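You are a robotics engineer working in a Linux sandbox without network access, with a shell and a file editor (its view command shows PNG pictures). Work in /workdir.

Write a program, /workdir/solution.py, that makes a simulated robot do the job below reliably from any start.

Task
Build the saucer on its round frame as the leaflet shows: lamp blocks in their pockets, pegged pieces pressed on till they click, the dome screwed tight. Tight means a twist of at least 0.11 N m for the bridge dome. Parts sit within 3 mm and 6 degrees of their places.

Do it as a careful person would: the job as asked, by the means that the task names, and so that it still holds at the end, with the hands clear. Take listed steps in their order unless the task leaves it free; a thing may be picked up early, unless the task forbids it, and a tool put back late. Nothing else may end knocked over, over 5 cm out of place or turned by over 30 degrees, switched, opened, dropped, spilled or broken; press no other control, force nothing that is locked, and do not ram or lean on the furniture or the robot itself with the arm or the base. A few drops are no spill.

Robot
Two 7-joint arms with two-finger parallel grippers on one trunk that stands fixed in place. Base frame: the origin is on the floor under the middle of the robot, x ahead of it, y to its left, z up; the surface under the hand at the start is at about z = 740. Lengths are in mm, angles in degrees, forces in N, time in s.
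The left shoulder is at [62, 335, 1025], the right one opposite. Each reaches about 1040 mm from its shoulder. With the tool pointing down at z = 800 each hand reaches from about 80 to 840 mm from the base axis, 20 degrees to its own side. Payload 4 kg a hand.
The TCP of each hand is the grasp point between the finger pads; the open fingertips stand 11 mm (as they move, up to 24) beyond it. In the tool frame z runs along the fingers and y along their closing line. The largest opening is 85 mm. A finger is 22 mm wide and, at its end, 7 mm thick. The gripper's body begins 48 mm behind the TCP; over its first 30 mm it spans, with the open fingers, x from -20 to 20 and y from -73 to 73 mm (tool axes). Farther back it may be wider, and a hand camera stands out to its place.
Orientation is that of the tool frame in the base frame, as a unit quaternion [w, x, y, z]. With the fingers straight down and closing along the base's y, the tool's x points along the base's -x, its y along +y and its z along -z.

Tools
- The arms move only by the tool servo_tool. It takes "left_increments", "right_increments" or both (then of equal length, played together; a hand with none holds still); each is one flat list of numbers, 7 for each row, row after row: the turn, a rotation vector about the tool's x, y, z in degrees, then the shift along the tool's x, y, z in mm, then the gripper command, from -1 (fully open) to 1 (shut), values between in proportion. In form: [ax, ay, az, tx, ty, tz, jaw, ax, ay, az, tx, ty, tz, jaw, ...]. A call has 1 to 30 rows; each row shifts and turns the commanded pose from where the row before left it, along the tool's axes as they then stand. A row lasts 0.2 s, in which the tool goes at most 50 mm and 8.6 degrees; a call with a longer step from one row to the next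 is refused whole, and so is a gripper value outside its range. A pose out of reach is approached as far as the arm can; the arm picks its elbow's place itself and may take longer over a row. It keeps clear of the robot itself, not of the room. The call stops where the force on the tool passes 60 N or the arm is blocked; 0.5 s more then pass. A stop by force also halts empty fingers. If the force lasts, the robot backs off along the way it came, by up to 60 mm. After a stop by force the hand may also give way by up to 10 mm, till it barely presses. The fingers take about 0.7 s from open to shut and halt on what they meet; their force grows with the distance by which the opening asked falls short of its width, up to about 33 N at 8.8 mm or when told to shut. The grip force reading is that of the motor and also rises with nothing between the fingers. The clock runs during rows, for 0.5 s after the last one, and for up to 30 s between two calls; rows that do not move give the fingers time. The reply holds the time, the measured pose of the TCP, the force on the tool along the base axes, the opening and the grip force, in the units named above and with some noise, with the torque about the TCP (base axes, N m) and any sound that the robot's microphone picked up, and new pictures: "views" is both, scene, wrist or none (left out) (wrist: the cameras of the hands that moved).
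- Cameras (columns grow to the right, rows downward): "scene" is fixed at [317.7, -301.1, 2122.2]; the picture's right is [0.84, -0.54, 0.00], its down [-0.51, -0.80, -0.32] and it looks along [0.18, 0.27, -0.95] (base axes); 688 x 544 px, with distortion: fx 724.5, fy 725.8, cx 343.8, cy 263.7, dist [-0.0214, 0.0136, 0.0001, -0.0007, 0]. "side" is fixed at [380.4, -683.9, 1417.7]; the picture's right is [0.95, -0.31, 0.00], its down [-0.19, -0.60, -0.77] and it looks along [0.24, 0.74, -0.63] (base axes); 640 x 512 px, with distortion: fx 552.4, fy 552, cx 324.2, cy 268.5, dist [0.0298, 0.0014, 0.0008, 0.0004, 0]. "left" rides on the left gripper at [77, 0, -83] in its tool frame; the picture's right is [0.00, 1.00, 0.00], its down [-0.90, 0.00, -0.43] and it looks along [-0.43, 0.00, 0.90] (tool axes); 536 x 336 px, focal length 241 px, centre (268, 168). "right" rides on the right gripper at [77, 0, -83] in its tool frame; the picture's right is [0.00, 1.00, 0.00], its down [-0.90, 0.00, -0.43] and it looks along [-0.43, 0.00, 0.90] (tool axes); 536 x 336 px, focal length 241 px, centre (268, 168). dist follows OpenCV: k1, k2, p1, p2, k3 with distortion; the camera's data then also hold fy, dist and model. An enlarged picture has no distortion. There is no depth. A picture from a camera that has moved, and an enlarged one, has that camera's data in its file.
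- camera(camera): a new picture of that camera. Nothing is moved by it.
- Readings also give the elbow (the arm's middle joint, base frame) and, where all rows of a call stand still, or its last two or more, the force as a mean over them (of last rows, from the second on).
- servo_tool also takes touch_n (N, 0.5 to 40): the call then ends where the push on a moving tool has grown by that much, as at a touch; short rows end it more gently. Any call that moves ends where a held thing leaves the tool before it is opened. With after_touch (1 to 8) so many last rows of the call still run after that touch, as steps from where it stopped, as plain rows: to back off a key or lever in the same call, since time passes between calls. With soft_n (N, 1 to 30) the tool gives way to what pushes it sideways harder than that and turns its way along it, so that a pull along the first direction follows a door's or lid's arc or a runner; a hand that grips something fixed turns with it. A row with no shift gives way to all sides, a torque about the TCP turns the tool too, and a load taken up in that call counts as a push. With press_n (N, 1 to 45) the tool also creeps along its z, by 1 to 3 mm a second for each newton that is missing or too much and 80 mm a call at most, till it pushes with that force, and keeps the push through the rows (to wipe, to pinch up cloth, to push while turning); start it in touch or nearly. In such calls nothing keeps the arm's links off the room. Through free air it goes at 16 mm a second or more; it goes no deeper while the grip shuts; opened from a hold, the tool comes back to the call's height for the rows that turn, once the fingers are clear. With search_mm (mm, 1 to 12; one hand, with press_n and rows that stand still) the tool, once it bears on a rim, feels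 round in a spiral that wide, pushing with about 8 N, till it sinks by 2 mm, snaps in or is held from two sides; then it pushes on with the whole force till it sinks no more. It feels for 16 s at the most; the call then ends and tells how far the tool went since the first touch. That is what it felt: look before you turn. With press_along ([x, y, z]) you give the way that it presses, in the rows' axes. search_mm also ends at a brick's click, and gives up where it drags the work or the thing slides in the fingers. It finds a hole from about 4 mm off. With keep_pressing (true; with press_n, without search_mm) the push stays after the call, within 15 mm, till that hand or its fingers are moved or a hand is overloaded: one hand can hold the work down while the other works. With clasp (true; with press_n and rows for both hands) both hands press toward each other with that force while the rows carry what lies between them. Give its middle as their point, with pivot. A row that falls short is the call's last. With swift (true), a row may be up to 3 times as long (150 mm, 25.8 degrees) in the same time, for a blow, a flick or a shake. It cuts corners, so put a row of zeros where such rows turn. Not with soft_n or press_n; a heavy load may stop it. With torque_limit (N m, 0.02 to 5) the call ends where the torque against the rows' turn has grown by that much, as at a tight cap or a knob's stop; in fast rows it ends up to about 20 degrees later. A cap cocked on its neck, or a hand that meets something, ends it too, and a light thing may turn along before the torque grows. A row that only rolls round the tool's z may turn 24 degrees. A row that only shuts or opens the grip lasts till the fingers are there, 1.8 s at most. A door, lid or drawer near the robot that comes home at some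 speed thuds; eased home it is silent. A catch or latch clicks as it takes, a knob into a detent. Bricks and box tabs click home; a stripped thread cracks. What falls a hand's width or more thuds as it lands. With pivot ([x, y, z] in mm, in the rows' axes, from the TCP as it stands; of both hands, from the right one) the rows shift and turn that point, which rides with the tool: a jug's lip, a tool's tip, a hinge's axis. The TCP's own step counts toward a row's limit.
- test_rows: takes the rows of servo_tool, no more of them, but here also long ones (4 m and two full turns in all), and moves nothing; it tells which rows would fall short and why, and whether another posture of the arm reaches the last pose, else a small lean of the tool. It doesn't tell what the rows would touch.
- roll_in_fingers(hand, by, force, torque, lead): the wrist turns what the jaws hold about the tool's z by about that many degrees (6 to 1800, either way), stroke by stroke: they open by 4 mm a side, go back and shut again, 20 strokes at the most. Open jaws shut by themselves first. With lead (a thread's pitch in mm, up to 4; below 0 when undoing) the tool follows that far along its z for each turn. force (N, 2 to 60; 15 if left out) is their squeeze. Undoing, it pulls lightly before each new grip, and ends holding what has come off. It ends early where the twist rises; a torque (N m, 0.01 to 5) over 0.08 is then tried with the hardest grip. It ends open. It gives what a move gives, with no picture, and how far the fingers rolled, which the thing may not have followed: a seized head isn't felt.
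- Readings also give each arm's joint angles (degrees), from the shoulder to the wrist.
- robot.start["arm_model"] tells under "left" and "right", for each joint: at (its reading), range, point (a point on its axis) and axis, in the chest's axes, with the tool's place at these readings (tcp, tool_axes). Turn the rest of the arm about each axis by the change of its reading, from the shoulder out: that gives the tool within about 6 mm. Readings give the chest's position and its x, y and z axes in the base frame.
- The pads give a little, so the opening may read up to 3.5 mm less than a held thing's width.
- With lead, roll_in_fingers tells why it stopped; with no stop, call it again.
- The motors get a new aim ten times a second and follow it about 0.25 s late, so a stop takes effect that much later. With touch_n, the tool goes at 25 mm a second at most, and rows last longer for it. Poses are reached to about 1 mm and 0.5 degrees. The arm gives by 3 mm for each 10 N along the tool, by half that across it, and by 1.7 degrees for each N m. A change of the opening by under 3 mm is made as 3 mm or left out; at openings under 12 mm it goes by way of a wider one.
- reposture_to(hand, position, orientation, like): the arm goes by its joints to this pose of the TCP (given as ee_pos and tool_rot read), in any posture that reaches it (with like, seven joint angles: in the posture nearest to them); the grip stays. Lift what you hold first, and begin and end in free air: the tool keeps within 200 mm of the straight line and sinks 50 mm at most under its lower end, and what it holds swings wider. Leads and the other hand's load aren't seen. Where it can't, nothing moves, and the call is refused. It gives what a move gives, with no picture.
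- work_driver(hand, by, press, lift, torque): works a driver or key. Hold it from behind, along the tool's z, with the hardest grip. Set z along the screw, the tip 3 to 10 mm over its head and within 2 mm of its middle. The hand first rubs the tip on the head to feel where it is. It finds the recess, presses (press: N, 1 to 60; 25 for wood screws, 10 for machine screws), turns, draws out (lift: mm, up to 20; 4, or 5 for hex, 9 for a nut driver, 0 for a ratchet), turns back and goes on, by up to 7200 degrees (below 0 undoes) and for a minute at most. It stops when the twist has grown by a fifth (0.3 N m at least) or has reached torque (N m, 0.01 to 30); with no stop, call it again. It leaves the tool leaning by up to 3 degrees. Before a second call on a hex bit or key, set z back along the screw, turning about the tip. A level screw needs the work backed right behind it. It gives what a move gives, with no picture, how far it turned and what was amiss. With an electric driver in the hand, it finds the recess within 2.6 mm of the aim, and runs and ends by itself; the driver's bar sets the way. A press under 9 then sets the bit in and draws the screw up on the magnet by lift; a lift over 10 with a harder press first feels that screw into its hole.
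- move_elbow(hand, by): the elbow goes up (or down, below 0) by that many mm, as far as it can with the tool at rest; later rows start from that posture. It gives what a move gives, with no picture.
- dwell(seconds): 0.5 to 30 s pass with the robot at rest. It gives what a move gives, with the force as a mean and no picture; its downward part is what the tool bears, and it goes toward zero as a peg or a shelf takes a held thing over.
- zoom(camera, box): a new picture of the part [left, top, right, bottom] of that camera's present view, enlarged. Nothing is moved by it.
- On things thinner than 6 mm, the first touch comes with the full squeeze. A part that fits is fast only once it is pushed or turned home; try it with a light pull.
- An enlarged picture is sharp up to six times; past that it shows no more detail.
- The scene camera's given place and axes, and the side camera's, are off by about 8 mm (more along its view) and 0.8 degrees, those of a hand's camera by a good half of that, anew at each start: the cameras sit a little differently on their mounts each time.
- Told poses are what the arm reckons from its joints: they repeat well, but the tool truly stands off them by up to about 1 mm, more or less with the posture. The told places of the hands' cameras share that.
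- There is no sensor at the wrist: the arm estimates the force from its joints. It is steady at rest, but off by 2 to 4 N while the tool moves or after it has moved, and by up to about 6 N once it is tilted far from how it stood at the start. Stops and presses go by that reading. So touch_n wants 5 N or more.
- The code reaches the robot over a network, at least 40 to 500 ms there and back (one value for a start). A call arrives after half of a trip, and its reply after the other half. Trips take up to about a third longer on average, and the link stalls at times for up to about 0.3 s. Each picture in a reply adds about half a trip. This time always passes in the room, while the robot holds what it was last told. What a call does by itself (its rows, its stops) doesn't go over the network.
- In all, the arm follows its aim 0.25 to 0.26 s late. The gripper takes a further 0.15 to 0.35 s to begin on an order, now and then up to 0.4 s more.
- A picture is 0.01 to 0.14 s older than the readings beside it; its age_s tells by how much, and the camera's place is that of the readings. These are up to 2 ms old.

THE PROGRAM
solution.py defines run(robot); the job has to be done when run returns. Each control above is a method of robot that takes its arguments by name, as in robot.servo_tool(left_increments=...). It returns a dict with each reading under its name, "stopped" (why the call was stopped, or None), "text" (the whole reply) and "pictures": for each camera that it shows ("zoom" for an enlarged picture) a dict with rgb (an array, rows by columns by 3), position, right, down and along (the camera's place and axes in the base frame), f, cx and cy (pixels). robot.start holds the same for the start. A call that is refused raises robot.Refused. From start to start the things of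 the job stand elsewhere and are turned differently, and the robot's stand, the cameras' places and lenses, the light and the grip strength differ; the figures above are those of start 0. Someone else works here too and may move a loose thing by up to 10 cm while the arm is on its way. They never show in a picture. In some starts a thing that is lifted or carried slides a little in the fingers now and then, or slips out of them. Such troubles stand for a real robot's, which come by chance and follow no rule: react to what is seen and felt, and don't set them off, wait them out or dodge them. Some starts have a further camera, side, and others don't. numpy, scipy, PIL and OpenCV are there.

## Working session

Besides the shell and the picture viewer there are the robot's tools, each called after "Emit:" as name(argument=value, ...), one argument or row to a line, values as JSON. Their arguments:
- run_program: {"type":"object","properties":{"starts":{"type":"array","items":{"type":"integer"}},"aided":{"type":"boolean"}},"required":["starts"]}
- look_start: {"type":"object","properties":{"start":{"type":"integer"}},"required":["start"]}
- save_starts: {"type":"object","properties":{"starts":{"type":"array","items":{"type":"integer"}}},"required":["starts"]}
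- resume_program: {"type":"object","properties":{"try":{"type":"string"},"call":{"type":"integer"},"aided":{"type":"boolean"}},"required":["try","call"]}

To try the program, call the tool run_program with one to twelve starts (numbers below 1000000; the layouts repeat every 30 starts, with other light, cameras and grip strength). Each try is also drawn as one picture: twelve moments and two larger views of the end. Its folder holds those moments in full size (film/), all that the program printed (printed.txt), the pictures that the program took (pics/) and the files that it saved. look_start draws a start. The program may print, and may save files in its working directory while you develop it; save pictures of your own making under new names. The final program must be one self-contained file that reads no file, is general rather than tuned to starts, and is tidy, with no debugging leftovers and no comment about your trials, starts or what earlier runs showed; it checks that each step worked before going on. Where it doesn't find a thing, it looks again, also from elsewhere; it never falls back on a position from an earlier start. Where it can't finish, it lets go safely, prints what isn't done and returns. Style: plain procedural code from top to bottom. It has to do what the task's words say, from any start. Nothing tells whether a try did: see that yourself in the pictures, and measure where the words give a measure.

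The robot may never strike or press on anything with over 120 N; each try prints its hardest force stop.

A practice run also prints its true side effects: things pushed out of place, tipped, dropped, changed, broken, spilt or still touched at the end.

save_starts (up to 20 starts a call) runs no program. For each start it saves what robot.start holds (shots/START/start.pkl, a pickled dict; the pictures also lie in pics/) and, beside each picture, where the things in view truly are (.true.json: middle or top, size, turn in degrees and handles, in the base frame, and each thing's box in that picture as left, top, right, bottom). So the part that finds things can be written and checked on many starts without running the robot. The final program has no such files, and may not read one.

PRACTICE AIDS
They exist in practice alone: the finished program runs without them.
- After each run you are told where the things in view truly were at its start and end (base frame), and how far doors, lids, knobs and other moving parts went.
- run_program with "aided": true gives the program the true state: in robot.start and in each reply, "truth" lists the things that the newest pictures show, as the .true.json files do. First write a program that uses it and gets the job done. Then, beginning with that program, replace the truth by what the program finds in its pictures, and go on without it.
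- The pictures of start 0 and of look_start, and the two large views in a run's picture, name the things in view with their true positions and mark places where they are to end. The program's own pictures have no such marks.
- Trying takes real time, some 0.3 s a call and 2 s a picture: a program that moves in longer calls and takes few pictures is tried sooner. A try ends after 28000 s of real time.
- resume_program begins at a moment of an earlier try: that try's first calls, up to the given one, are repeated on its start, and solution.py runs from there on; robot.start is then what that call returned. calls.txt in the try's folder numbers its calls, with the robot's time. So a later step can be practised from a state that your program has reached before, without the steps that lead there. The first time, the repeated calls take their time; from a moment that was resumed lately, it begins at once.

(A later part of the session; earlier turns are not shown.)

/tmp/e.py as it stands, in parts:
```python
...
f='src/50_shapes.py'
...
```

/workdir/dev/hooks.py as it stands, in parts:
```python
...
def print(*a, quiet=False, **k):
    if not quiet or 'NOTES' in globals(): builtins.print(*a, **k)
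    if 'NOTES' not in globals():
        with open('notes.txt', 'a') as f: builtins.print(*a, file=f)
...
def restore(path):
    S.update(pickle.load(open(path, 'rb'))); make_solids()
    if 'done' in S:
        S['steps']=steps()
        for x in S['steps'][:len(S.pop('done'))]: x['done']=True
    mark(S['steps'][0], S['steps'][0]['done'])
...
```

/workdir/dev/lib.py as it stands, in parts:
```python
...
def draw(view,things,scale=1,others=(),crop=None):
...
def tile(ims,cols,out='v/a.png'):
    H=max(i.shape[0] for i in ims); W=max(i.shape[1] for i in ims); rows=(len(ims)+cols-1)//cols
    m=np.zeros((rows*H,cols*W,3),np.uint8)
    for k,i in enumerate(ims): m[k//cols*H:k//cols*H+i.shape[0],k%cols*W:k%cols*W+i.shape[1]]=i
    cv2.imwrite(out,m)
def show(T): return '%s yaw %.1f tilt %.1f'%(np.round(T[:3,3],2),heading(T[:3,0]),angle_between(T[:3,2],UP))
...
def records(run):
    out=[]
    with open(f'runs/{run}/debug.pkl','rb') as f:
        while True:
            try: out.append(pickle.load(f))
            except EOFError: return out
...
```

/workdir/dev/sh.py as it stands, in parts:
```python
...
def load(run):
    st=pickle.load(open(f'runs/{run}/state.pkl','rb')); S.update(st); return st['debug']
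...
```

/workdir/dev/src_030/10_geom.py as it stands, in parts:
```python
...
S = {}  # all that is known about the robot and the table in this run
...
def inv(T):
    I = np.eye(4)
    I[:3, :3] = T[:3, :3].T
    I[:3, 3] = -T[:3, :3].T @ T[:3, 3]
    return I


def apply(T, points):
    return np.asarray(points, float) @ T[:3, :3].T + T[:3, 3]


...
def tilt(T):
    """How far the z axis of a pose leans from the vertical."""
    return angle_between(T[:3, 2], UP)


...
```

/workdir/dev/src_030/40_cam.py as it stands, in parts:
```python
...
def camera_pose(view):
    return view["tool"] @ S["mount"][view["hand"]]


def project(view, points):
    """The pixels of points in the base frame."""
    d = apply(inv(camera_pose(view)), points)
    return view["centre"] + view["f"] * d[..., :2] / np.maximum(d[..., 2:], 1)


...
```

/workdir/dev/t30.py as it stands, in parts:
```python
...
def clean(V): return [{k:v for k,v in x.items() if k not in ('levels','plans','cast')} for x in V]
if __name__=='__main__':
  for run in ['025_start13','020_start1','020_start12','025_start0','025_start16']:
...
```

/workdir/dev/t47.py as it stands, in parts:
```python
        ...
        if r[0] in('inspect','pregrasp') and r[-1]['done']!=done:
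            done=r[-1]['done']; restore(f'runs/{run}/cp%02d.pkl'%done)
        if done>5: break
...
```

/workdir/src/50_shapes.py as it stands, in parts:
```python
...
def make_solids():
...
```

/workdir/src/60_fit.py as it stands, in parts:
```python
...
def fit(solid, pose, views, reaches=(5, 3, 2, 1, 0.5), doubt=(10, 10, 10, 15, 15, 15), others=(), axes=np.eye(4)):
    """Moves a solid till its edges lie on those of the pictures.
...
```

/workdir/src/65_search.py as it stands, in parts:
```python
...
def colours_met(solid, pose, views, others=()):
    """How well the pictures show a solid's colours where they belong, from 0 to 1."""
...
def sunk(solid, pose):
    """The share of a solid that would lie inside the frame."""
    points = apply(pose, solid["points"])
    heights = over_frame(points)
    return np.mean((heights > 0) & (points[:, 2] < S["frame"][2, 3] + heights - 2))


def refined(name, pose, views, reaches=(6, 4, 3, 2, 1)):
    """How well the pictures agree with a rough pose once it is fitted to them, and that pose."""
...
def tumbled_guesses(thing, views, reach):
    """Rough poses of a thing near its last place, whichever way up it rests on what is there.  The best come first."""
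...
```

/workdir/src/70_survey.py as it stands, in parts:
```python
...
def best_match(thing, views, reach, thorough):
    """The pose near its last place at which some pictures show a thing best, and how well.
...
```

```bash
cd /workdir && cat src/85_build.py; cat dev/hooks.py dev/drop.py dev/cfg_drop.py dev/resume.py dev/lib.py
```

```text
# ---------------------------------------------------------------- putting things in their places

# how high over its place a thing is lined up
RISE = {"lamp": 8, "board": 49, "panel": 10, "hull": 18, "wedge": 32, "tower": 49, "dome": 12, "beacon": 12}
PEGGED = ("board", "panel", "hull", "wedge", "beacon")
TWIST = 0.22  # N m, twice what counts as tight, since the arm only estimates it


def nearest_seat(step, pose):
    """A thing's place, turned to suit its pose as far as its shape leaves that free."""
    name, seat = step["name"], S["frame"] @ step["seat"]
    spin = heading((inv(seat) @ pose)[:3, 0])
    return seat @ yaw(spin if name in ROUND else 180 * (abs(spin) > 90 and name == "lamp"))


def off_seat(step, pose):
    """How far a thing's middle lies beside its place and above it, and by how much it is turned."""
    target, centre = nearest_seat(step, pose), solid_of(step)["centre"]
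    miss = apply(pose, centre) - apply(target, centre)
    return np.hypot(*miss[:2]), miss[2], distance(pose, target)[1]


def see_frame(views, thing, pose):
    """Brings the frame's pose up to date from pictures in which a thing hides a part of it."""
    solid, hiding = S["solids"]["frame"], [(solid_of(thing), pose)]
    frame, met, _ = fit(solid, S["frame"], views, (3, 2, 1, 0.5), (2, 2, 0.7, 0.1, 0.1, 0.5), hiding)
    if met < 0.7:
        frame, met, _ = best_fit(solid, around(frame, 6), views, (5, 3, 2, 1, 0.5), (5, 5, 0.7, 0.1, 0.1, 3), hiding)
    keep("align", thing["name"], views, pose, frame)  # dev
    note("frame", met, frame[:3, 3] - S["frame"][:3, 3], heading(frame[:3, 0]))  # dev
    if met < 0.6:
        S["doubt"] = True
        raise Failed("the frame is no longer where it was")
    S["frame"] = shift(frame[:3, 3]) @ yaw(heading(frame[:3, 0]))


def align(thing, step):
    """Lines a held thing up over its place, seeing both in one picture.  Gives the pose to aim at for the place."""
    name, hand, solid = thing["name"], thing["hand"], solid_of(thing)
    rise, drop = RISE[kind(name)], 0 if kind(name) in PEGGED else 1.5
    for _ in range(4):
        view = see_held(thing, apply(S["frame"] @ step["seat"], solid["points"]), 35 if solid["size"] < 30 else 15)
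        pose = view["tool"] @ thing["held"]
        see_frame([view], thing, pose)
        T = nearest_seat(step, pose) @ inv(thing["held"])
        room = clearance(shift(0, 0, drop) @ T, gap(hand), obstacles())
        note("room", room, within_reach(hand, T), 180 - tilt(T))  # dev
        if room < 0.2 or not within_reach(hand, T) or name == "dome" and tilt(T) < 177:
            raise Failed("it does not lie right in the fingers")
        beside, above, turned = off_seat(step, pose)
        note("align", beside, above, turned)  # dev
        goal = from_picture(view, T)
        if beside < 1 and abs(above - rise) < 2 and turned < 1.5:
            break
        move(hand, [shift(0, 0, rise) @ goal], step=8, rest=3)
    return goal


def push(hand, newtons, rows=12, **options):
    send(hand, still(rows), press_n=newtons, press_along=(-tool(hand)[2, :3]).tolist(), **options)
    note("press", newtons, [l for l in S["reply"]["text"].splitlines() if "went" in l or "heard" in l], force(hand), gap(hand), S["reply"]["time"])  # dev
    unload(hand)


def clicked():
    return any("snap" in sound or "click" in sound for sound in S["heard"])


def feel_in(hand, newtons, height):
    """Pushes down and feels round for the hole, till a click, till the tool is under a height or sinks no more."""
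    for _ in range(3):
        before = tool(hand)[2, 3]
        push(hand, newtons, rows=5, search_mm=3)
        if clicked() or not height < tool(hand)[2, 3] < before - 2:
            break


def turn_dome(thing, degrees, torque):
    """Turns the dome by a few strokes and tells what stopped them, if anything.

    The open fingers, which tend to climb, first go back to just over the tower.
    """
    hand = thing["hand"]
    if gap(hand) > thing["width"] + 4:
        height = (S["frame"] @ seat_of("dome"))[2, 3] + 3 + fingertip(thing["width"])
        move(hand, [shift(*thing["pose"][:2, 3], height) @ yaw(heading(tool(hand)[:3, 1]) - 90) @ DOWN], step=5, rest=1)
    reply = call("roll_in_fingers", hand=hand, by=degrees, force=20, torque=torque, lead=float(np.sign(degrees)))
    S["aim"][hand], S["opening"][hand] = tool(hand), gap(hand)
    note("roll", [l for l in reply["text"].splitlines() if not l.startswith(("left", "right", "chest"))], tool(hand)[:3, 3] - (S["frame"] @ seat_of("dome"))[:3, 3] - fingertip(32) * UP, gap(hand))  # dev
    if gap(hand) < thing["width"] - 4:
        squeeze(hand, thing["width"] + 16)
    return reply["stopped"] or ""


def screw(thing):
    """Screws the dome down till the twist is there twice in a row.  The fingers end open."""
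    stops = 0
    for _ in range(12):
        stops = stops + 1 if "twist" in turn_dome(thing, 320, TWIST) else 0
        if stops == 2:
            return
    release(thing)
    raise Failed("it did not get tight")


def unscrew(thing):
    for _ in range(6):
        if turn_dome(thing, -320, 3 * TWIST):
            break
    squeeze(thing["hand"], 0)


def insert(thing, step):
    """Lowers a held thing into its place.  A pegged one is pressed till it clicks, the dome is screwed on."""
    name, hand = thing["name"], thing["hand"]
    pegged = kind(name) in PEGGED
    slack = 3.5 if pegged else 7 if name == "dome" else 2.7  # how high it may stand once it has found its way in
    for _ in range(3):
        goal = align(thing, step)
        low = shift(tool(hand)[:3, 3] - S["aim"][hand][:3, 3]) @ goal
        S["heard"].clear()
        move(hand, [shift(0, 0, -1.5) @ goal], step=2, rest=2, touch_n=6)
        note("touch", S["reply"]["stopped"] is not None, tool(hand)[:3, 3] - low[:3, 3], force(hand), S["heard"], S["reply"]["time"])  # dev
        check_grip(thing)
        if not clicked() if pegged else tool(hand)[2, 3] > low[2, 3] + slack - 0.3:
            feel_in(hand, 20 if pegged else 10, low[2, 3] + slack)
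        sunk_in = distance(tool(hand), low)[0] < slack
        if pegged and sunk_in and not clicked():
            push(hand, 30)
        note("end", tool(hand)[:3, 3] - low[:3, 3])  # dev
        thing["pose"] = tool(hand) @ thing["held"]
        if clicked() if pegged else sunk_in:
            return screw(thing) if name == "dome" else None
        if not lift(thing):
            return drive_home(thing, step)
        if S["popped"]:
            raise Failed("something has come off the frame")
        move(hand, [shift(0, 0, RISE[kind(name)]) @ goal], step=8, rest=3)
    raise Failed("it would not go home")


def drive_home(thing, step):
    """Finishes a gripped thing that already holds on the frame."""
    beside, _, turned = off_seat(step, thing["pose"])
    if thing["name"] == "dome" and on_post(middle(thing)):
        screw(thing)
    elif beside < 4 and turned < 8:
        push(thing["hand"], 30)
    else:
        release(thing)
        raise Failed("it is stuck")


def sits(step, pose):
    beside, above, turned = off_seat(step, pose)
    note("sits", beside, above, turned)  # dev
    return beside < 2 and abs(above) < 2.2 and turned < 4


def seated(thing, step, views, sure):
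    """Whether some pictures show a thing in its place, with at least a given share of its edges."""
    target = nearest_seat(step, thing["pose"])
    starts = slid(thing["name"], target, target[:3, 0]) + [thing["pose"], shift(0, 0, 5) @ target]
    pose, met, _ = best_fit(solid_of(thing), starts, views, (3, 2, 1, 0.5), (3, 3, 3, 5, 5, 5),
                            [(S["solids"]["frame"], S["frame"])])
    see_frame(views, thing, pose)
    note("placed", met, len(views))  # dev
    return sits(step, pose) and met > sure


def confirm_seat(thing, step):
    if not seated(thing, step, close_views(thing), 0.6):
        raise Failed("it does not sit right")


def check_seat(thing, step):
    """Looks whether a thing that has been let go sits in its place, and from two more sides if in doubt."""
    hand, solid = thing["hand"], solid_of(thing)
    squeeze(hand, 85)
    view = picture_of(hand, apply(S["frame"] @ step["seat"], solid["points"]), 35 if solid["size"] < 30 else 20)
    if not seated(thing, step, [view], 0.85):
        confirm_seat(thing, step)


def urgency(thing):
    """Things that have fallen or lie on the frame come first, then those that stand upright and gave no trouble."""
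    return "fallen" not in thing, 100 * thing["troubles"] + tilt(thing["pose"]) + 200 * ~on_frame(middle(thing))


def locate(name):
    """The loose thing of a name that is best to begin with, freshly looked at."""
    for again in range(3):
        if again or S["doubt"]:
            look_over(low=again > 1)
            S["doubt"] = False
        things = [thing for thing in S["loose"] if thing["name"] == name]
        if things:
            thing = min(things, key=urgency)
            if (not thing.pop("fallen", False) or inspect(thing, fallen=True)) and inspect(thing):
                return thing
    raise Failed("it was not found")


def advance(thing, step):
    """Brings a thing into its place, or at least into a better lie.  Tells whether it is in place."""
    name = thing["name"]
    if sits(step, thing["pose"]) and (step["fast"] or name in ("lamp", "tower")):
        return True
    way = best_way(thing, seating_grips(name), seat_goals(step), 0.7)
    if not way:
        rearrange(thing)
        return False
    pick_up(thing, way)
    threaded = name == "dome" and on_post(middle(thing))
    if threaded and step["fast"]:
        unscrew(thing)
        threaded = False
    step["fast"] = False
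    if not threaded and lift(thing):
        carry(thing, shift(0, 0, RISE[kind(name)] + 12) @ way["goal"])
        insert(thing, step)
    else:
        drive_home(thing, step)
    step["fast"] = True
    release(thing)
    check_seat(thing, step)
    return True


def mark(step, done):
    """Notes whether a step is done, and makes the frame's solid anew with all that sits on it."""
    step["done"], S["bad_grips"] = done, []
    parts = [part for step in S["steps"] if step["done"] for part in moved(step["seat"], *S["pieces"][step["name"]])]
    S["solids"]["frame"] = build(S["pieces"]["frame"] + parts)


def install(step):
    """One try at a step of the leaflet."""
    thing = None
    step["chances"] -= 1
    try:
        thing = locate(step["name"])
        if advance(thing, step):
            forget(thing)
            mark(step, True)
    except (Failed, np.linalg.LinAlgError) as trouble:
        print(f"{step['name']}: {trouble}")
        let_go()
        if thing:
            thing["troubles"] += 1
            S["doubt"] |= thing["troubles"] % 3 == 0
        else:
            step["chances"] -= 4


def review():
    """Looks at the pegged pieces that show.  One that has come off is to be done again."""
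    S["popped"] = False
    hidden = all(step["name"] != "tower" for step in steps_left())
    for step in S["steps"]:
        if step["done"] and kind(step["name"]) in PEGGED and not (hidden and step["name"] == "board"):
            mark(step, False)
            mark(step, attempt(confirm_seat, {"name": step["name"], "pose": S["frame"] @ step["seat"]}, step))


def begin(robot):
    S.clear()
    S.update(robot=robot, reply=dict(robot.start), table=740.0, leaflet=np.zeros((0, 3)), steps=steps(), loose=[],
             heard=[], held=None, doubt=False, popped=False, busy=set(HANDS), opening=dict.fromkeys(HANDS, 85),
             mount=dict.fromkeys(HANDS, MOUNT), aim={}, parked={}, bad_grips=[])
    read_arms(robot.start)
    for hand in HANDS:
        S["aim"][hand], S["parked"][hand] = tool(hand), arm_line(hand, posture(hand, parking(hand)))
    make_solids()


def run(robot):
    begin(robot)
    if attempt(survey, False) or attempt(survey, True):
        while steps_left() and steps_left()[0]["chances"] > 0:
            checkpoint(steps_left()[0])  # dev
            install(steps_left()[0])
            if S["popped"]:
                review()
        finale()  # dev
    for hand in sorted(S["busy"]):
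        attempt(park, hand)
    left = [step["name"] for step in steps_left()]
    print("Not done: " + ", ".join(left) if left else "The saucer is built.")

import pickle, time, os
DEBUG = []; CALLS = [0]; T0 = time.process_time()
def strip(x):
    if isinstance(x, dict): return {k: strip(v) for k, v in x.items() if k not in ("levels", "plans", "cast") or "rgb" not in x}
    if isinstance(x, (list, tuple)): return type(x)(strip(v) for v in x)
    return x
def state(): return strip({k: v for k, v in S.items() if k not in ("robot", "solids", "pieces", "reply")})
def keep(*a):
    with open('debug.pkl', 'ab') as f: pickle.dump(strip(a) + ({'done': ndone(), 'mount': S['mount']},), f)
def note(*a):
    print("   ", *[np.round(x, 2).tolist() if isinstance(x, (np.ndarray, float)) else x for x in a], flush=True, quiet=True)
import builtins
def print(*a, quiet=False, **k):
    if not quiet or 'NOTES' in globals(): builtins.print(*a, **k)
    if 'NOTES' not in globals():
        with open('notes.txt', 'a') as f: builtins.print(*a, file=f)
def log(name, arguments, reply):
    for l in reply["text"].splitlines():
        if l.startswith('heard') and 'snap' not in l: note('!!', name, l)
    if name in ('reposture_to',): note(name, arguments.get('hand'))
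    if 'left_elbow' in reply:
        with open('elbows.txt', 'a') as f: builtins.print(reply['time'], name, reply['left_elbow'], reply['right_elbow'], reply['left_joint angles'], reply['right_joint angles'], file=f)
    if reply['stopped'] and not ('touch_n' in arguments or 'press_n' in arguments): note('!! stopped', name, reply['stopped'])
def ndone(): return sum(x['done'] for x in S['steps'])
LAST=[None]
def checkpoint(step):
    if step is LAST[0]: return
    LAST[0]=step
    print(ndone(), step['name'], 't', S['reply']['time'], 'cpu', round(time.process_time() - T0), flush=True, quiet=True)
    pickle.dump({**state(), 'time': S['reply']['time']}, open('cp%02d.pkl' % ndone(), 'wb'))
    pickle.dump(state(), open('state.pkl', 'wb'))
def restore(path):
    S.update(pickle.load(open(path, 'rb'))); make_solids()
    if 'done' in S:
        S['steps']=steps()
        for x in S['steps'][:len(S.pop('done'))]: x['done']=True
    mark(S['steps'][0], S['steps'][0]['done'])
def finale(): pass

# stress test: lets go of the thing once per step somewhere on its way
import random
_send, _carry = send, carry
DROP = {"armed": False, "seen": set()}
def carry(thing, goal):
    k = ndone()
    if k not in DROP["seen"] and on_frame(apply(goal, solid_of(thing)["centre"])) and WANT(k, thing["name"]):
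        DROP["seen"].add(k)
        rng = random.Random(int(S["reply"]["time"] * 10) + SEED)
        DROP.update(armed=True, radius=rng.choice([rng.uniform(0, 150), rng.uniform(60, 200)]), goal=apply(goal, solid_of(thing)["centre"]))
    try:
        _carry(thing, goal)
    finally:
        DROP["armed"] = False
def send(hand, rows, **options):
    thing = S["held"]
    if DROP["armed"] and thing:
        T = S["aim"][hand]
        for k, row in enumerate(rows):
            T = T @ placed(turn(row[:3]), row[3:])
            p = apply(T @ thing["held"], solid_of(thing)["centre"])
            if np.hypot(*(p - S["frame"][:3, 3])[:2]) < DROP["radius"] or np.linalg.norm(p - DROP["goal"]) < 3:
                DROP["armed"] = False
                first = max(k - 25, 0)
                if first: _send(hand, rows[:first], **options)
                wide = 1 - (thing["width"] + 12) / 42.5
                flat = [float(v) for r in rows[first:k] for v in (*r, 1.0)] + [float(v) for r in (rows[k:k + 3] + still(3))[:3] for v in (*r, wide)]
                call("servo_tool", **{hand + "_increments": flat}, views="none")
                send_still = _send(hand, still(6))
                print("DROPPED", thing["name"], np.round(apply(tool(hand) @ thing["held"], solid_of(thing)["centre"]) - S["frame"][:3, 3]).tolist(), quiet=True)
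                S["reply"]["stopped"] = send_still["stopped"] = "the held thing left the tool"
                return send_still
    return _send(hand, rows, **options)
SEED = 0
def WANT(k, name): return k not in (1, 2, 4, 8, 9, 10)

import glob
def run(robot):
    now = robot.start['time']
    files = [f for f in glob.glob('/workdir/runs/%s*/cp*.pkl' % FROM) if abs(pickle.load(open(f, 'rb'))['time'] - now) < 0.35]
    print(files, now)
    S.clear(); restore(files[0]); S.update(robot=robot, reply=dict(robot.start))
    last = ndone() + NSTEPS
    prepare()
    while steps_left() and steps_left()[0]["chances"] > 0 and ndone() < last:
        checkpoint(steps_left()[0])
        install(steps_left()[0])
        if S["popped"]:
            review()
    for hand in sorted(S["busy"]):
        attempt(park, hand)
    print("done", ndone())
def prepare(): pass
import pickle,sys,glob,time,json,os
os.chdir('/workdir')
exec(compile(''.join(open(f).read() for f in sorted(glob.glob('src/*.py'))),'solution_dev','exec'))
np.set_printoptions(precision=2,suppress=True,linewidth=160)
S['mount']={h:MOUNT for h in HANDS}
S['table']=740.0
def old_view(f,hand='right',gap=85):
    p=pickle.load(open(f,'rb'))
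    p=p[0] if isinstance(p,(tuple,list)) else p
    told=shift(p['position']); told[:3,:3]=Rotation.from_matrix(np.stack([p['right'],p['down'],p['along']],1)).as_matrix()
    return dict(hand=hand,tool=told@inv(MOUNT),gap=gap,f=p['f'],rgb=p['rgb'],centre=np.array([p['cx'],p['cy']])-.5)
def draw(view,things,scale=1,others=(),crop=None):
    im=cv2.resize(view['rgb'][:,:,::-1],None,fx=scale,fy=scale,interpolation=cv2.INTER_CUBIC).copy()
    al=[]
    for solid,pose in things:
        e=visible_edges(solid,pose,view,others,most=5000)
        for (u,v),c in zip(project(view,apply(pose,e[0])),e[2]):
            al.append((u*scale,v*scale))
            cv2.circle(im,(int(((u+.5)*scale-.5)*16),int(((v+.5)*scale-.5)*16)),12,(255,0,255) if c>.6 else (255,255,0),-1,cv2.LINE_AA,4)
    if crop and al:
        c=((np.min(al,0)+np.max(al,0))/2).astype(int); im=cv2.getRectSubPix(im,crop,(float(c[0]),float(c[1])))
    return im
def tile(ims,cols,out='v/a.png'):
    H=max(i.shape[0] for i in ims); W=max(i.shape[1] for i in ims); rows=(len(ims)+cols-1)//cols
    m=np.zeros((rows*H,cols*W,3),np.uint8)
    for k,i in enumerate(ims): m[k//cols*H:k//cols*H+i.shape[0],k%cols*W:k%cols*W+i.shape[1]]=i
    cv2.imwrite(out,m)
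def show(T): return '%s yaw %.1f tilt %.1f'%(np.round(T[:3,3],2),heading(T[:3,0]),angle_between(T[:3,2],UP))
SURV=(18,20,22,23,26,4,5,21,28,29,15,11)
def truth(s): return json.load(open(f'shots/{s%30}/pics/000_scene.true.json'))['things']
def tname(n):
    w=n.split()
    return w[0]+' panel' if 'panel' in n else w[0]+' hull' if 'hull' in n else 'lamp' if 'lamp' in n else 'tower' if 'tower' in n else n
def tpose(t):
    n=tname(t['name']); a=90+PANELS[n.split()[0]] if 'panel' in n else 90+HULLS[n.split()[0]] if 'hull' in n else 0
    p=apply(yaw(a),S['solids'][n]['points']); c=(p.min(0)+p.max(0))/2
    return shift(t['centre'])@yaw(t['yaw'])@shift(-c)@yaw(a)
def best_views(V,p,k=3,margin=30):
    out=[]
    for v in V:
        uv=project(v,p)
        if (uv>margin).all() and (uv<np.array([536,336])-margin).all(): out.append((np.hypot(*(camera_pose(v)[:2,3]-p[:2])),v))
    return [v for d,v in sorted(out,key=lambda x:x[0])[:k]]
NOTES=1
exec(open('dev/hooks.py').read())
def keep(*a): pass
S.update(bad_grips=[],steps=steps(),loose=[],leaflet=np.zeros((0,3)),busy=set())
def records(run):
    out=[]
    with open(f'runs/{run}/debug.pkl','rb') as f:
        while True:
            try: out.append(pickle.load(f))
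            except EOFError: return out
def arms(s):
    read_arms(pickle.load(open(f'shots/{s%30}/start.pkl','rb')))
    S["parked"] = {hand: arm_line(hand, posture(hand, parking(hand))) for hand in HANDS}
```

```bash
cd /workdir && cat dev/t57.py dev/falls.py dev/t52.py dev/under.py dev/ed.py; ls -la dev/*.pkl; ls runs/032_start887 runs/033_start887
```

```text
exec(open('dev/lib.py').read())
make_solids(); cases=pickle.load(open('dev/beacons.pkl','rb'))
cases=cases[:7]+cases[-14:]
for prof in ([(6.9,0),(6.9,12.2),(6.1,13)],[(7,0),(7,12.2),(6.2,13)],[(7,0),(7,13.2),(6.2,14)],[(7,0),(6.8,13.2),(6,14)],[(7,0),(7,13),(6,14)],[(7,0),(7,14)],[(7,0),(6.5,14)],[(6.8,0),(6.8,14)],[(7,0),(7,13)]):
    sol=build([drum(prof,'beacon')]); out=[]; cols=[]
    for run,st,r in cases:
        S.update({k:st[k] for k in('cast','frame','mat','table')}); S['mount']=r[-1]['mount']
        p0=r[3][0][1]; fl=about([0,0,6.5],[180,0,0])
        P=[p0,p0@fl]
        if abs(tilt(p0)-90)>30: P=[p for p in P if tilt(p)<90]
        p,m,_=max((fit(sol,p,r[2],(2,1,.5),(3,3,3,8,8,8)) for p in P),key=lambda e:e[1]); out.append(m); cols.append(colours_met(sol,p,r[2]))
    print(prof,np.round(np.mean(out),3),np.round(out,2))
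print(np.round(cols,2),[round(tilt(c[2][3][0][1])) for c in cases])
# draws the first picture of every search for a fallen thing
exec(open('dev/lib.py').read())
ims=[]; make_solids()
pick=sys.argv[1].split(',') if sys.argv[1]!='all' else None
for run in sys.argv[2:]:
    for r in records(run):
        if r[0]=='inspect' and r[5] and (not pick or kind(r[1]) in pick):
            S['mount']=r[-1]['mount']
            for v in r[2][:2 if pick else 1]:
                im=draw(v,[(S['solids'][r[1]],r[3][0][1])]); im=im if pick else cv2.resize(im,None,fx=.75,fy=.75,interpolation=cv2.INTER_AREA)
                cv2.putText(im,'%s %s %.2f'%(run[4:],r[1],r[3][0][0]),(4,14),0,.5,(0,255,255),1); ims.append(im)
tile(ims,2 if pick else 4)
exec(open('dev/lib.py').read())
for run,ii in (('030_start716',(5,6,7)),('030_start778',(4,7,11))):
    make_solids(); restore(f'runs/{run}/cp16.pkl'); S['loose']=[t for t in S['loose'] if t['name']!='wedge']
    R=[r for r in records(run) if r[0]=='inspect' and r[1]=='wedge']
    solid=S['solids']['wedge']
    for i in ii:
        r=R[i]; views=r[2]; t=time.process_time()
        G=tumbled_guesses(dict(name='wedge',pose=r[3][0][1]),views,40); t1=time.process_time()
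        F=[refined('wedge',p,views) for p in G[:60]]
        print(run,i,len(G),'cpu %.1f %.1f'%(t1-t,time.process_time()-t1),[(k,round(float(f[0]),2)) for k,f in enumerate(F) if f[0]>.72][:6],max(f[0] for f in F),flush=True)

import glob
NOTES = 1
def run(robot):
    S.clear(); restore('/workdir/runs/030_start887/cp00.pkl'); S.update(robot=robot, reply=dict(robot.start))
    for name in ("wedge", "teal hull", "red panel", "tower", "beacon", "dome"):
      for _ in range(2):
       try:
        thing = locate(name); solid = solid_of(thing)
        goals = (np.array([thing["pose"]]), np.zeros(1))
        way = best_way(thing, seating_grips(name), goals, 0.5)
        if not way: print(name, "no way"); continue
        pick_up(thing, way); lift(thing); hand = way["hand"]; other = other_hand(hand)
        side = 1 if hand == "left" else -1
        place = np.array([480, 110 * side, S["table"] + 230])
        T = placed(turn([-side * 88, 0, 0]) @ yaw(180) @ DOWN, place)
        print(name, hand, comfortable(hand, T), T[:3, 2])
        carry(thing, T @ thing["held"])
        own = see_held(thing)
        pose = own["tool"] @ thing["held"]; c = apply(pose, solid["centre"]); views = [own]
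        S["busy"].add(other)
        for roll, pitch in ((70, 20), (70, 0), (60, 35), (45, 0), (0, 0)):
            L = about(c, [side * roll, 0, 0]) @ about(c, [0, pitch, 0]) @ looking(c, 170, 180, 25.5)
            if posture(other, L) is None: print("no", roll, pitch); continue
            travel(other, L, 0, rest=3, opening=85)
            views.append(picture_of(other, [c], solid["size"] + 6))
        keep("under", name, views, pose)
        park(other)
        carry(thing, shift(0, 0, 15) @ thing["back"]); lower(thing, thing["back"])
        break
       except Failed as e: print(e); let_go()
import os; os.chdir('/workdir')
def sub(f,a,b):
    s=open(f).read(); assert s.count(a)==1,(f,s.count(a),a); open(f,'w').write(s.replace(a,b))
def func(f,name,new):
    import re
    s=open(f).read(); a=s.index('def %s('%name); m=re.search(r'\n\n\n(?=\S)',s[a:]); b=a+m.start()+1 if m else len(s)
    open(f,'w').write(s[:a]+new.strip('\n')+'\n'+s[b:]) if new.strip() else open(f,'w').write(s[:a]+s[b+2:])
-rw-r--r-- 1 agent agent     1190 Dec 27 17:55 dev/ba7.pkl
-rw-r--r-- 1 agent agent 33328468 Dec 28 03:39 dev/beacons.pkl
-rw-r--r-- 1 agent agent    53500 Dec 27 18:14 dev/cols.pkl
-rw-r--r-- 1 agent agent      278 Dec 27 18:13 dev/frame7.pkl
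runs/032_start887:
calls.txt
debug.pkl
elbows.txt
film
film.png
pics
printed.txt
solution.py

runs/033_start887:
calls.txt
debug.pkl
elbows.txt
film
film.png
pics
printed.txt
solution.py
```

```bash
cd /workdir && for r in 031_start0 031_start17 031_start887 031_start911; do echo == $r; cat runs/$r/printed.txt | uniq -c | tail -40; done
```

```text
== 031_start0
      1 lamp: the arm was stopped on its way
      1 it slipped out of the fingers
      1 lamp: the arm was stopped on its way
      1 it slipped out of the fingers
      1 lamp: the arm was stopped on its way
      1 it slipped out of the fingers
      1 board: the arm was stopped on its way
      1 it slipped out of the fingers
      3 board: it was not found
      1 Not done: board, yellow panel, blue panel, red panel, black panel, orange panel, green panel, teal hull, white hull, purple hull, wedge, tower, dome, beacon
== 031_start17
      1 lamp: the arm was stopped on its way
      1 it slipped out of the fingers
      1 lamp: the arm was stopped on its way
      1 it slipped out of the fingers
      1 lamp: it does not lie right in the fingers
      1 lamp: the arm was stopped on its way
      1 it slipped out of the fingers
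      1 board: the arm was stopped on its way
      1 it slipped out of the fingers
      1 yellow panel: the arm was stopped on its way
      1 it slipped out of the fingers
      1 orange panel: the arm was stopped on its way
      1 it slipped out of the fingers
      1 green panel: the arm was stopped on its way
      1 it slipped out of the fingers
      1 teal hull: the arm was stopped on its way
      1 it slipped out of the fingers
      1 white hull: the arm was stopped on its way
      1 it slipped out of the fingers
      1 purple hull: the arm was stopped on its way
      1 it slipped out of the fingers
      1 purple hull: it does not lie right in the fingers
      1 wedge: the arm was stopped on its way
      1 it slipped out of the fingers
      1 tower: the arm was stopped on its way
      1 it slipped out of the fingers
      1 dome: the arm was stopped on its way
      1 it slipped out of the fingers
      2 beacon: it was not found
      1 beacon: it is no longer where it was
      1 beacon: it was not found
      1 Not done: beacon
== 031_start887
      1 lamp: the arm was stopped on its way
      1 it slipped out of the fingers
      1 lamp: it is no longer where it was
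      1 lamp: the fingers met something
      1 lamp: the arm was stopped on its way
      1 it slipped out of the fingers
      1 lamp: the fingers missed it
      1 lamp: the arm was stopped on its way
      1 it slipped out of the fingers
      1 board: the arm was stopped on its way
      1 it slipped out of the fingers
      1 yellow panel: the arm was stopped on its way
      1 it slipped out of the fingers
      1 orange panel: the arm was stopped on its way
      1 it slipped out of the fingers
      1 green panel: the arm was stopped on its way
      1 it slipped out of the fingers
      1 teal hull: the arm was stopped on its way
      1 it slipped out of the fingers
      1 white hull: the arm was stopped on its way
      1 it slipped out of the fingers
      1 purple hull: the arm was stopped on its way
      1 it slipped out of the fingers
      1 wedge: the arm was stopped on its way
      1 it slipped out of the fingers
      1 tower: the arm was stopped on its way
      1 it slipped out of the fingers
      1 tower: it would not go home
      1 tower: it does not lie right in the fingers
      8 tower: it would not go home
      1 tower: it does not lie right in the fingers
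      4 tower: it would not go home
      1 Not done: tower, dome, beacon
== 031_start911
      1 lamp: the arm was stopped on its way
      1 it slipped out of the fingers
      1 lamp: the arm was stopped on its way
      1 it slipped out of the fingers
      1 lamp: the arm was stopped on its way
      1 it slipped out of the fingers
      1 board: the arm was stopped on its way
      1 it slipped out of the fingers
      3 board: it was not found
      1 Not done: board, yellow panel, blue panel, red panel, black panel, orange panel, green panel, teal hull, white hull, purple hull, wedge, tower, dome, beacon
```

```bash
cd /workdir && cat > dev/t58.py <<'EOF'
# re-runs best_match on recorded inspections
exec(open('dev/lib.py').read())
def replay(run, sel):
    out=[]
    for i,r in enumerate(records(run)):
        if r[0]!='inspect' or not sel(r): continue
        out.append((i,r))
    return out
def setup(run,r):
    if globals().get('CUR')!=(run,r[-1]['done']):
        restore(f'runs/{run}/cp%02d.pkl'%r[-1]['done']); globals()['CUR']=(run,r[-1]['done'])
    S['mount']=r[-1]['mount']; S['loose']=list(r[6])
if __name__=='__main__':
    ims=[]
    for run,name in (('031_start0','board'),('031_start911','board'),('031_start887','tower'),('031_start17','beacon')):
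        R=replay(run,lambda r:r[1]==name and (r[5] or name=='beacon'))
        for i,r in R[:1] if name!='beacon' else R[-2:]:
            setup(run,r); t=time.process_time()
            sc,p=best_match(r[4],r[2],50 if r[5] else 28,True)
            print(run,name,i,'old %.2f'%r[3][0][0],'new %.2f'%sc,show(inv(S['frame'])@p),'cpu %.0f'%(time.process_time()-t),flush=True)
            for v in r[2]:
                ims.append(draw(v,[(S['solids'][name],p)],crop=(330,260)))
    tile(ims,4)
EOF
OMP_NUM_THREADS=1 python3 dev/t58.py
```

```text
    tumbled 0.36 9 0.66
031_start0 board 117 old 0.34 new 0.36 [34.95  0.72 16.75] yaw 169.8 tilt 51.8 cpu 18
    tumbled 0.28 42 0.38
031_start911 board 136 old 0.27 new 0.28 [-1.49 -1.12 53.58] yaw 0.4 tilt 5.2 cpu 18
    tumbled 0.52 4 0.59
031_start887 tower 277 old 0.55 new 0.52 [ 10.78 -91.11  39.01] yaw 84.1 tilt 19.6 cpu 2
    tumbled 0.59 1 0.61
031_start17 beacon 360 old 0.62 new 0.59 [-110.   -124.54    5.27] yaw 54.9 tilt 95.5 cpu 1
    tumbled 0.58 0 0.62
031_start17 beacon 362 old 0.58 new 0.58 [-108.37 -125.23    6.13] yaw -131.0 tilt 87.1 cpu 1
```

View /workdir/v/a.png

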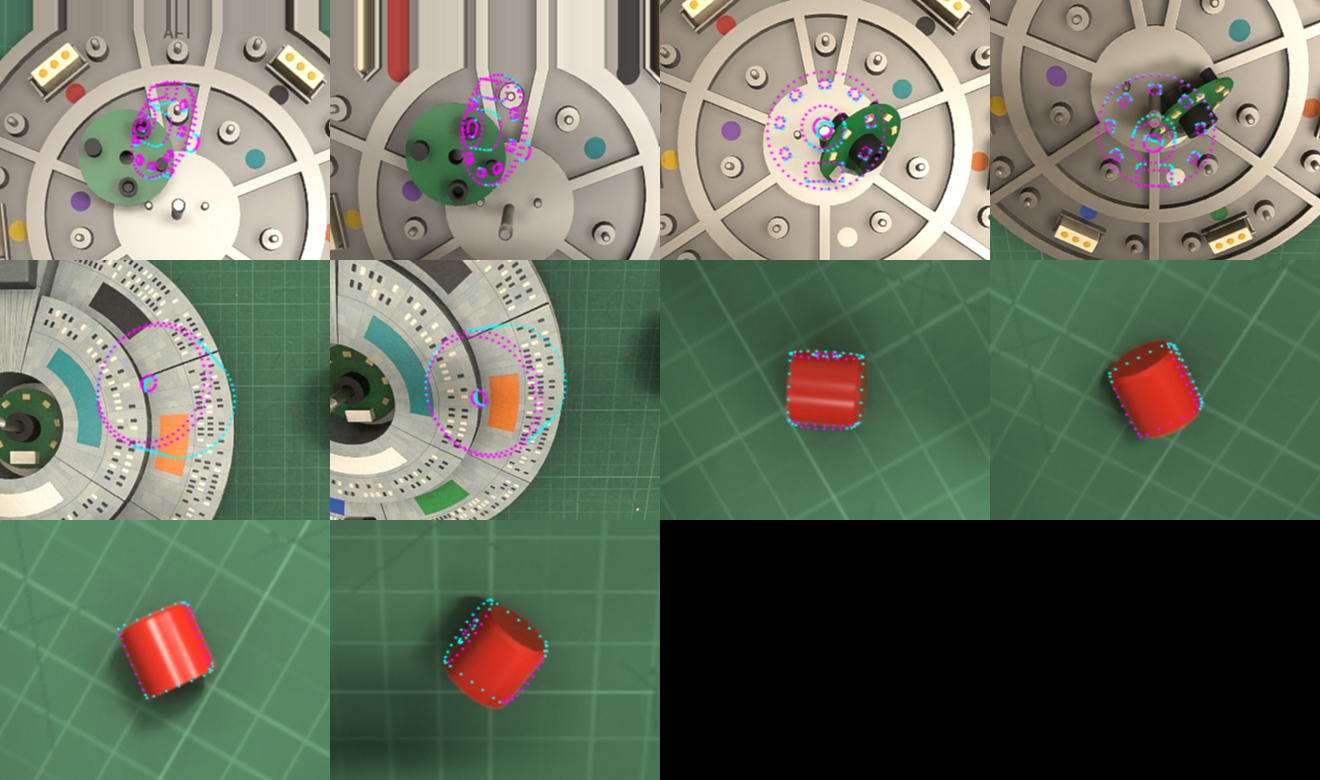

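```bash
cd /workdir && grep -n -A60 "^19 beacon" runs/031_start17/notes.txt | cut -c1-220
```

```text
761:19 beacon t 2878.0 cpu 425
762-    tumbled 0.67 0 0.74
763-    inspect beacon right 0.74 [608.76, -196.88, 744.76] 179.51  [0.03, -0.36, -0.82]
764-    mat 0.69 [0.06, -0.0]
765-    sits 164.58 -52.96 180.0
766-    detour [('right', 13.6, 18.0, [388.0, -190.0, 762.0], 180)]
767-    pregrasp right 18.0 22.6 0.34 0.86 [-0.24, -0.24, 0.04]
768-    down None [-0.63, -0.42, -0.05] [0.3, 0.2, -1.1]
769-    gap 13.2 13.6 [0.3, 0.2, -1.1]
770-    held 13.2 0.64 [-0.12, 0.01, -0.02] [-0.02, 0.1, -0.0]
771-    held 13.2 0.75 [-0.03, -0.02, 0.07] [-0.01, 0.18, 0.0]
772-    lowered None [0.07, 0.45, 0.14] [-0.1, -0.3, 0.5] 0.28 180.0
773-    inspect beacon right 0.89 [387.89, -190.15, 755.38] 179.43  [-0.29, -1.06, 0.34]
774-    sits 228.34 -42.38 180.0
775-    detour [('right', 13.6, 18.0, [383.0, -187.0, 761.0], 120)]
776-    pregrasp right 18.0 29.6 0.23 0.93 [-0.2, -0.21, -0.11]
777-    down None [-0.33, -0.2, 0.44] [-0.8, 0.5, 0.3]
778-    gap 13.2 13.6 [-0.5, 0.2, 0.2]
779-    held 13.2 0.74 [-0.57, -0.06, -0.23] [0.01, 0.37, -0.0]
780-    reposture_to right
781-    held 13.2 0.78 [-0.17, 0.02, 0.16] [-0.0, -0.04, 0.0]
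782-    lowered None [-0.36, -0.56, 69.45] [-0.9, 1.2, -1.5] 59.67 120.0
783-    reposture_to right
784-    tumbled 0.45 2 0.56
785-    inspect beacon right 0.45 [363.71, -176.0, 756.9] 45.5  [-23.96, 14.08, -69.64]
786-    found frame 0.8 [468.8, -40.42, 749.19] 0.39 0.57
787-    found beacon 0.73 [357.34, -171.82, 754.34] 92.01
788-    tumbled 0.59 6 0.59
789-    inspect beacon right 0.59 [357.53, -171.65, 755.47] 90.83  [0.19, 0.17, 1.12]
790-    found frame 0.84 [469.32, -39.98, 749.67] 0.45 0.58
791-    tumbled 0.6 8 0.62
792-    inspect beacon right 0.6 [357.29, -171.22, 753.96] 90.34  [0.4, -1.11, 0.53]
793-    tumbled 0.57 1 0.61
794-    inspect beacon right 0.57 [358.59, -171.56, 755.75] 88.17  [1.74, -2.75, 6.91]
795-beacon: it was not found
796-    found frame 0.81 [468.74, -40.77, 749.3] 0.36 0.56
797-    tumbled 0.57 1 0.6
798-    inspect beacon right 0.57 [357.78, -172.17, 755.59] 89.0  [0.42, -0.33, 1.13]
799-    tumbled 0.57 1 0.63
800-    inspect beacon right 0.57 [358.62, -171.83, 755.55] 88.8  [2.0, -1.12, 6.71]
801-    tumbled 0.47 0 0.56
802-    inspect beacon right 0.47 [525.01, 13.75, 778.38] 88.62  [4.71, -2.44, -1.65]
803-    reposture_to right
804-    found frame 0.82 [469.17, -40.07, 749.36] 0.43 0.57
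805-    tumbled 0.56 0 0.58
806-    inspect beacon right 0.56 [357.76, -171.01, 756.03] 95.72  [-1.71, 1.24, 2.91]
807-    tumbled 0.57 3 0.61
808-    inspect beacon right 0.57 [358.58, -171.64, 754.73] 90.82  [1.73, -2.83, 5.89]
809-beacon: it was not found
810-    found frame 0.8 [468.73, -40.73, 749.03] 0.36 0.56
811-    found beacon 0.72 [357.28, -172.0, 754.51] 92.36
812-    tumbled 0.64 6 0.62
813-    inspect beacon right 0.64 [357.4, -171.39, 755.2] 91.6  [0.13, 0.6, 0.69]
814-    sits 240.34 -41.75 177.64
815-    detour [('right', 13.6, 18.0, [326.0, -208.0, 752.0], 25)]
816-    pregrasp right 18.0 29.6 0.11 0.37 [0.58, 0.63, 0.17]
817-beacon: it is no longer where it was
818-    tumbled 0.58 9 0.59
819-    inspect beacon right 0.58 [357.84, -171.82, 755.12] 90.33  [0.44, -0.43, -0.09]
820-    found frame 0.8 [468.78, -40.55, 749.11] 0.36 0.57
821-    found beacon 0.72 [356.59, -171.3, 754.37] 90.63
```

```bash
cd /workdir && cat > dev/t59.py <<'EOF'
exec(open('dev/t58.py').read().split("if __name__")[0])
ims=[]
for run,name in (('031_start0','board'),('031_start911','board')):
    i,r=replay(run,lambda r:r[1]==name and r[5])[0]
    setup(run,r); solid=S['solids'][name]
    G=tumbled_guesses(r[4],r[2],50)
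    F=[refined(name,p,r[2]) for p in G[:200]]
    o=np.argsort([-f[0] for f in F])[:6]
    print(run,len(G),[(int(k),round(F[k][0],2),round(tilt(F[k][1]))) for k in o])
    sc,p=F[o[0]]
    others=[(S['solids']['frame'],S['frame'])]
    print(fit(solid,p,r[2],(1,.5),others=others)[1],colours_met(solid,p,r[2],others),sunk(solid,p))
    for v in r[2]:
        ims.append(draw(v,[(solid,p)],scale=3,crop=(640,480)))
tile(ims,2)
EOF
OMP_NUM_THREADS=1 python3 dev/t59.py
```

```text
031_start0 210 [(9, np.float64(0.66), 175), (0, np.float64(0.66), 174), (13, np.float64(0.54), 171), (21, np.float64(0.53), 171), (32, np.float64(0.53), 176), (7, np.float64(0.51), 171)]
0.756938036627238 0.49011168 0.00830188679245283
031_start911 210 [(118, np.float64(0.5), 59), (87, np.float64(0.45), 54), (90, np.float64(0.39), 42), (140, np.float64(0.38), 46), (101, np.float64(0.38), 22), (42, np.float64(0.38), 80)]
0.6357310028000549 0.26400602 0.009433962264150943
```

View /workdir/v/a.png

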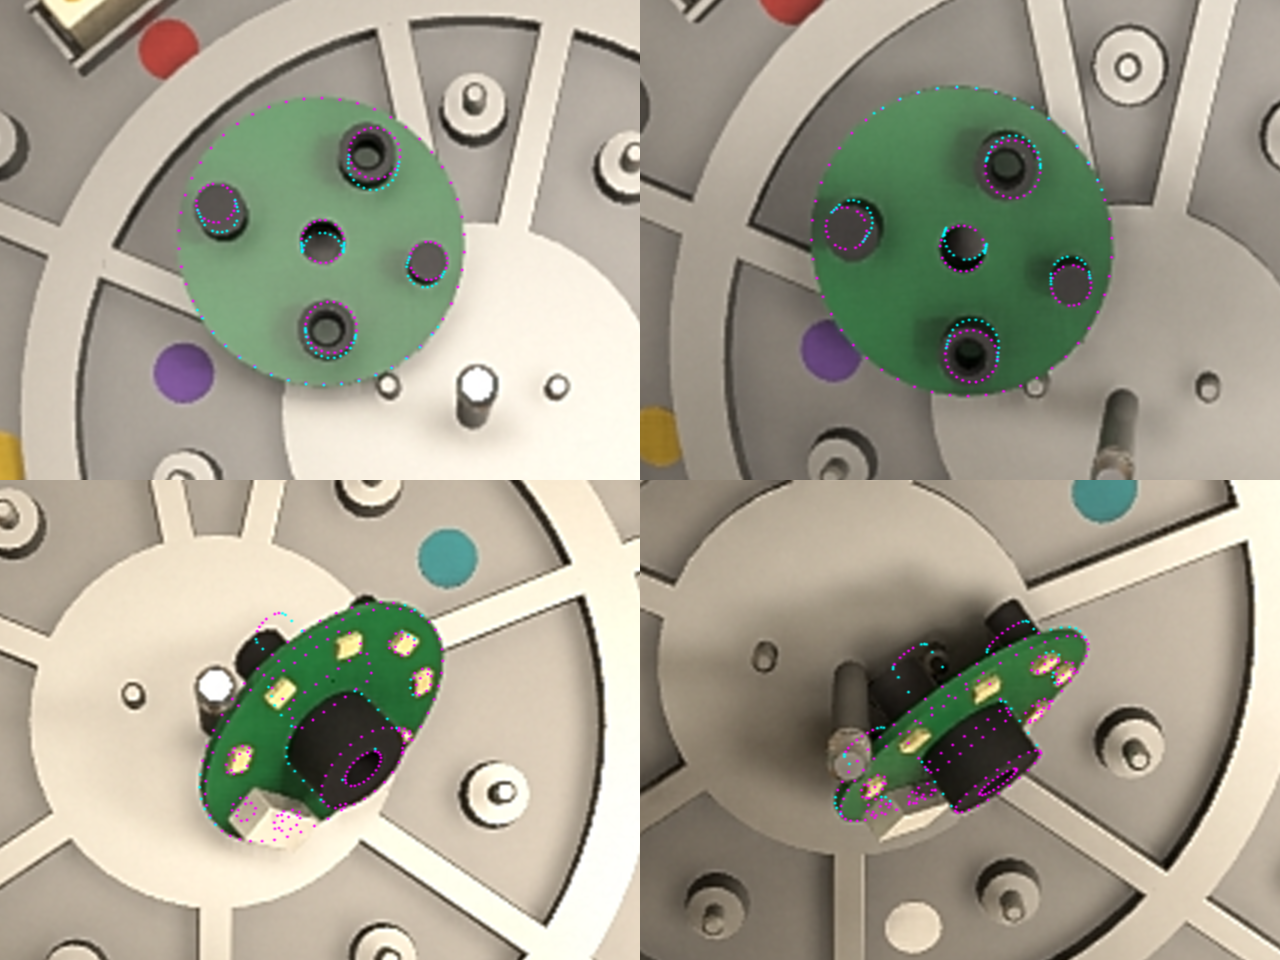

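```bash
cd /workdir && cat > dev/t60.py <<'EOF'
exec(open('dev/lib.py').read())
make_solids(); ims=[]
def crop(v,c,mm=13,size=320):
    uv=project(v,c); d=np.linalg.norm(c-camera_pose(v)[:3,3]); px=mm*v['f']/d
    M=np.array([[size/2/px,0,size/2-uv[0]*size/2/px],[0,size/2/px,size/2-uv[1]*size/2/px]])
    return cv2.warpAffine(v['rgb'][:,:,::-1],M,(size,size),flags=cv2.INTER_CUBIC)
for run in ('032_start887','033_start887'):
  for r in records(run):
    if r[0]=='under' and r[1]=='beacon':
        S['mount']=r[-1]['mount']
        for v in r[2]: ims.append(crop(v,apply(r[3],[0,0,6.5])))
cases=pickle.load(open('dev/beacons.pkl','rb'))
for run,st,r in cases[:2]+cases[-14:-10]+cases[-2:]:
    S['mount']=r[-1]['mount']
    for v in r[2][:2]: ims.append(crop(v,apply(r[3][0][1],[0,0,6.5])))
tile(ims[-20:],5)
EOF
OMP_NUM_THREADS=1 python3 dev/t60.py
```

```text
(no output)
```

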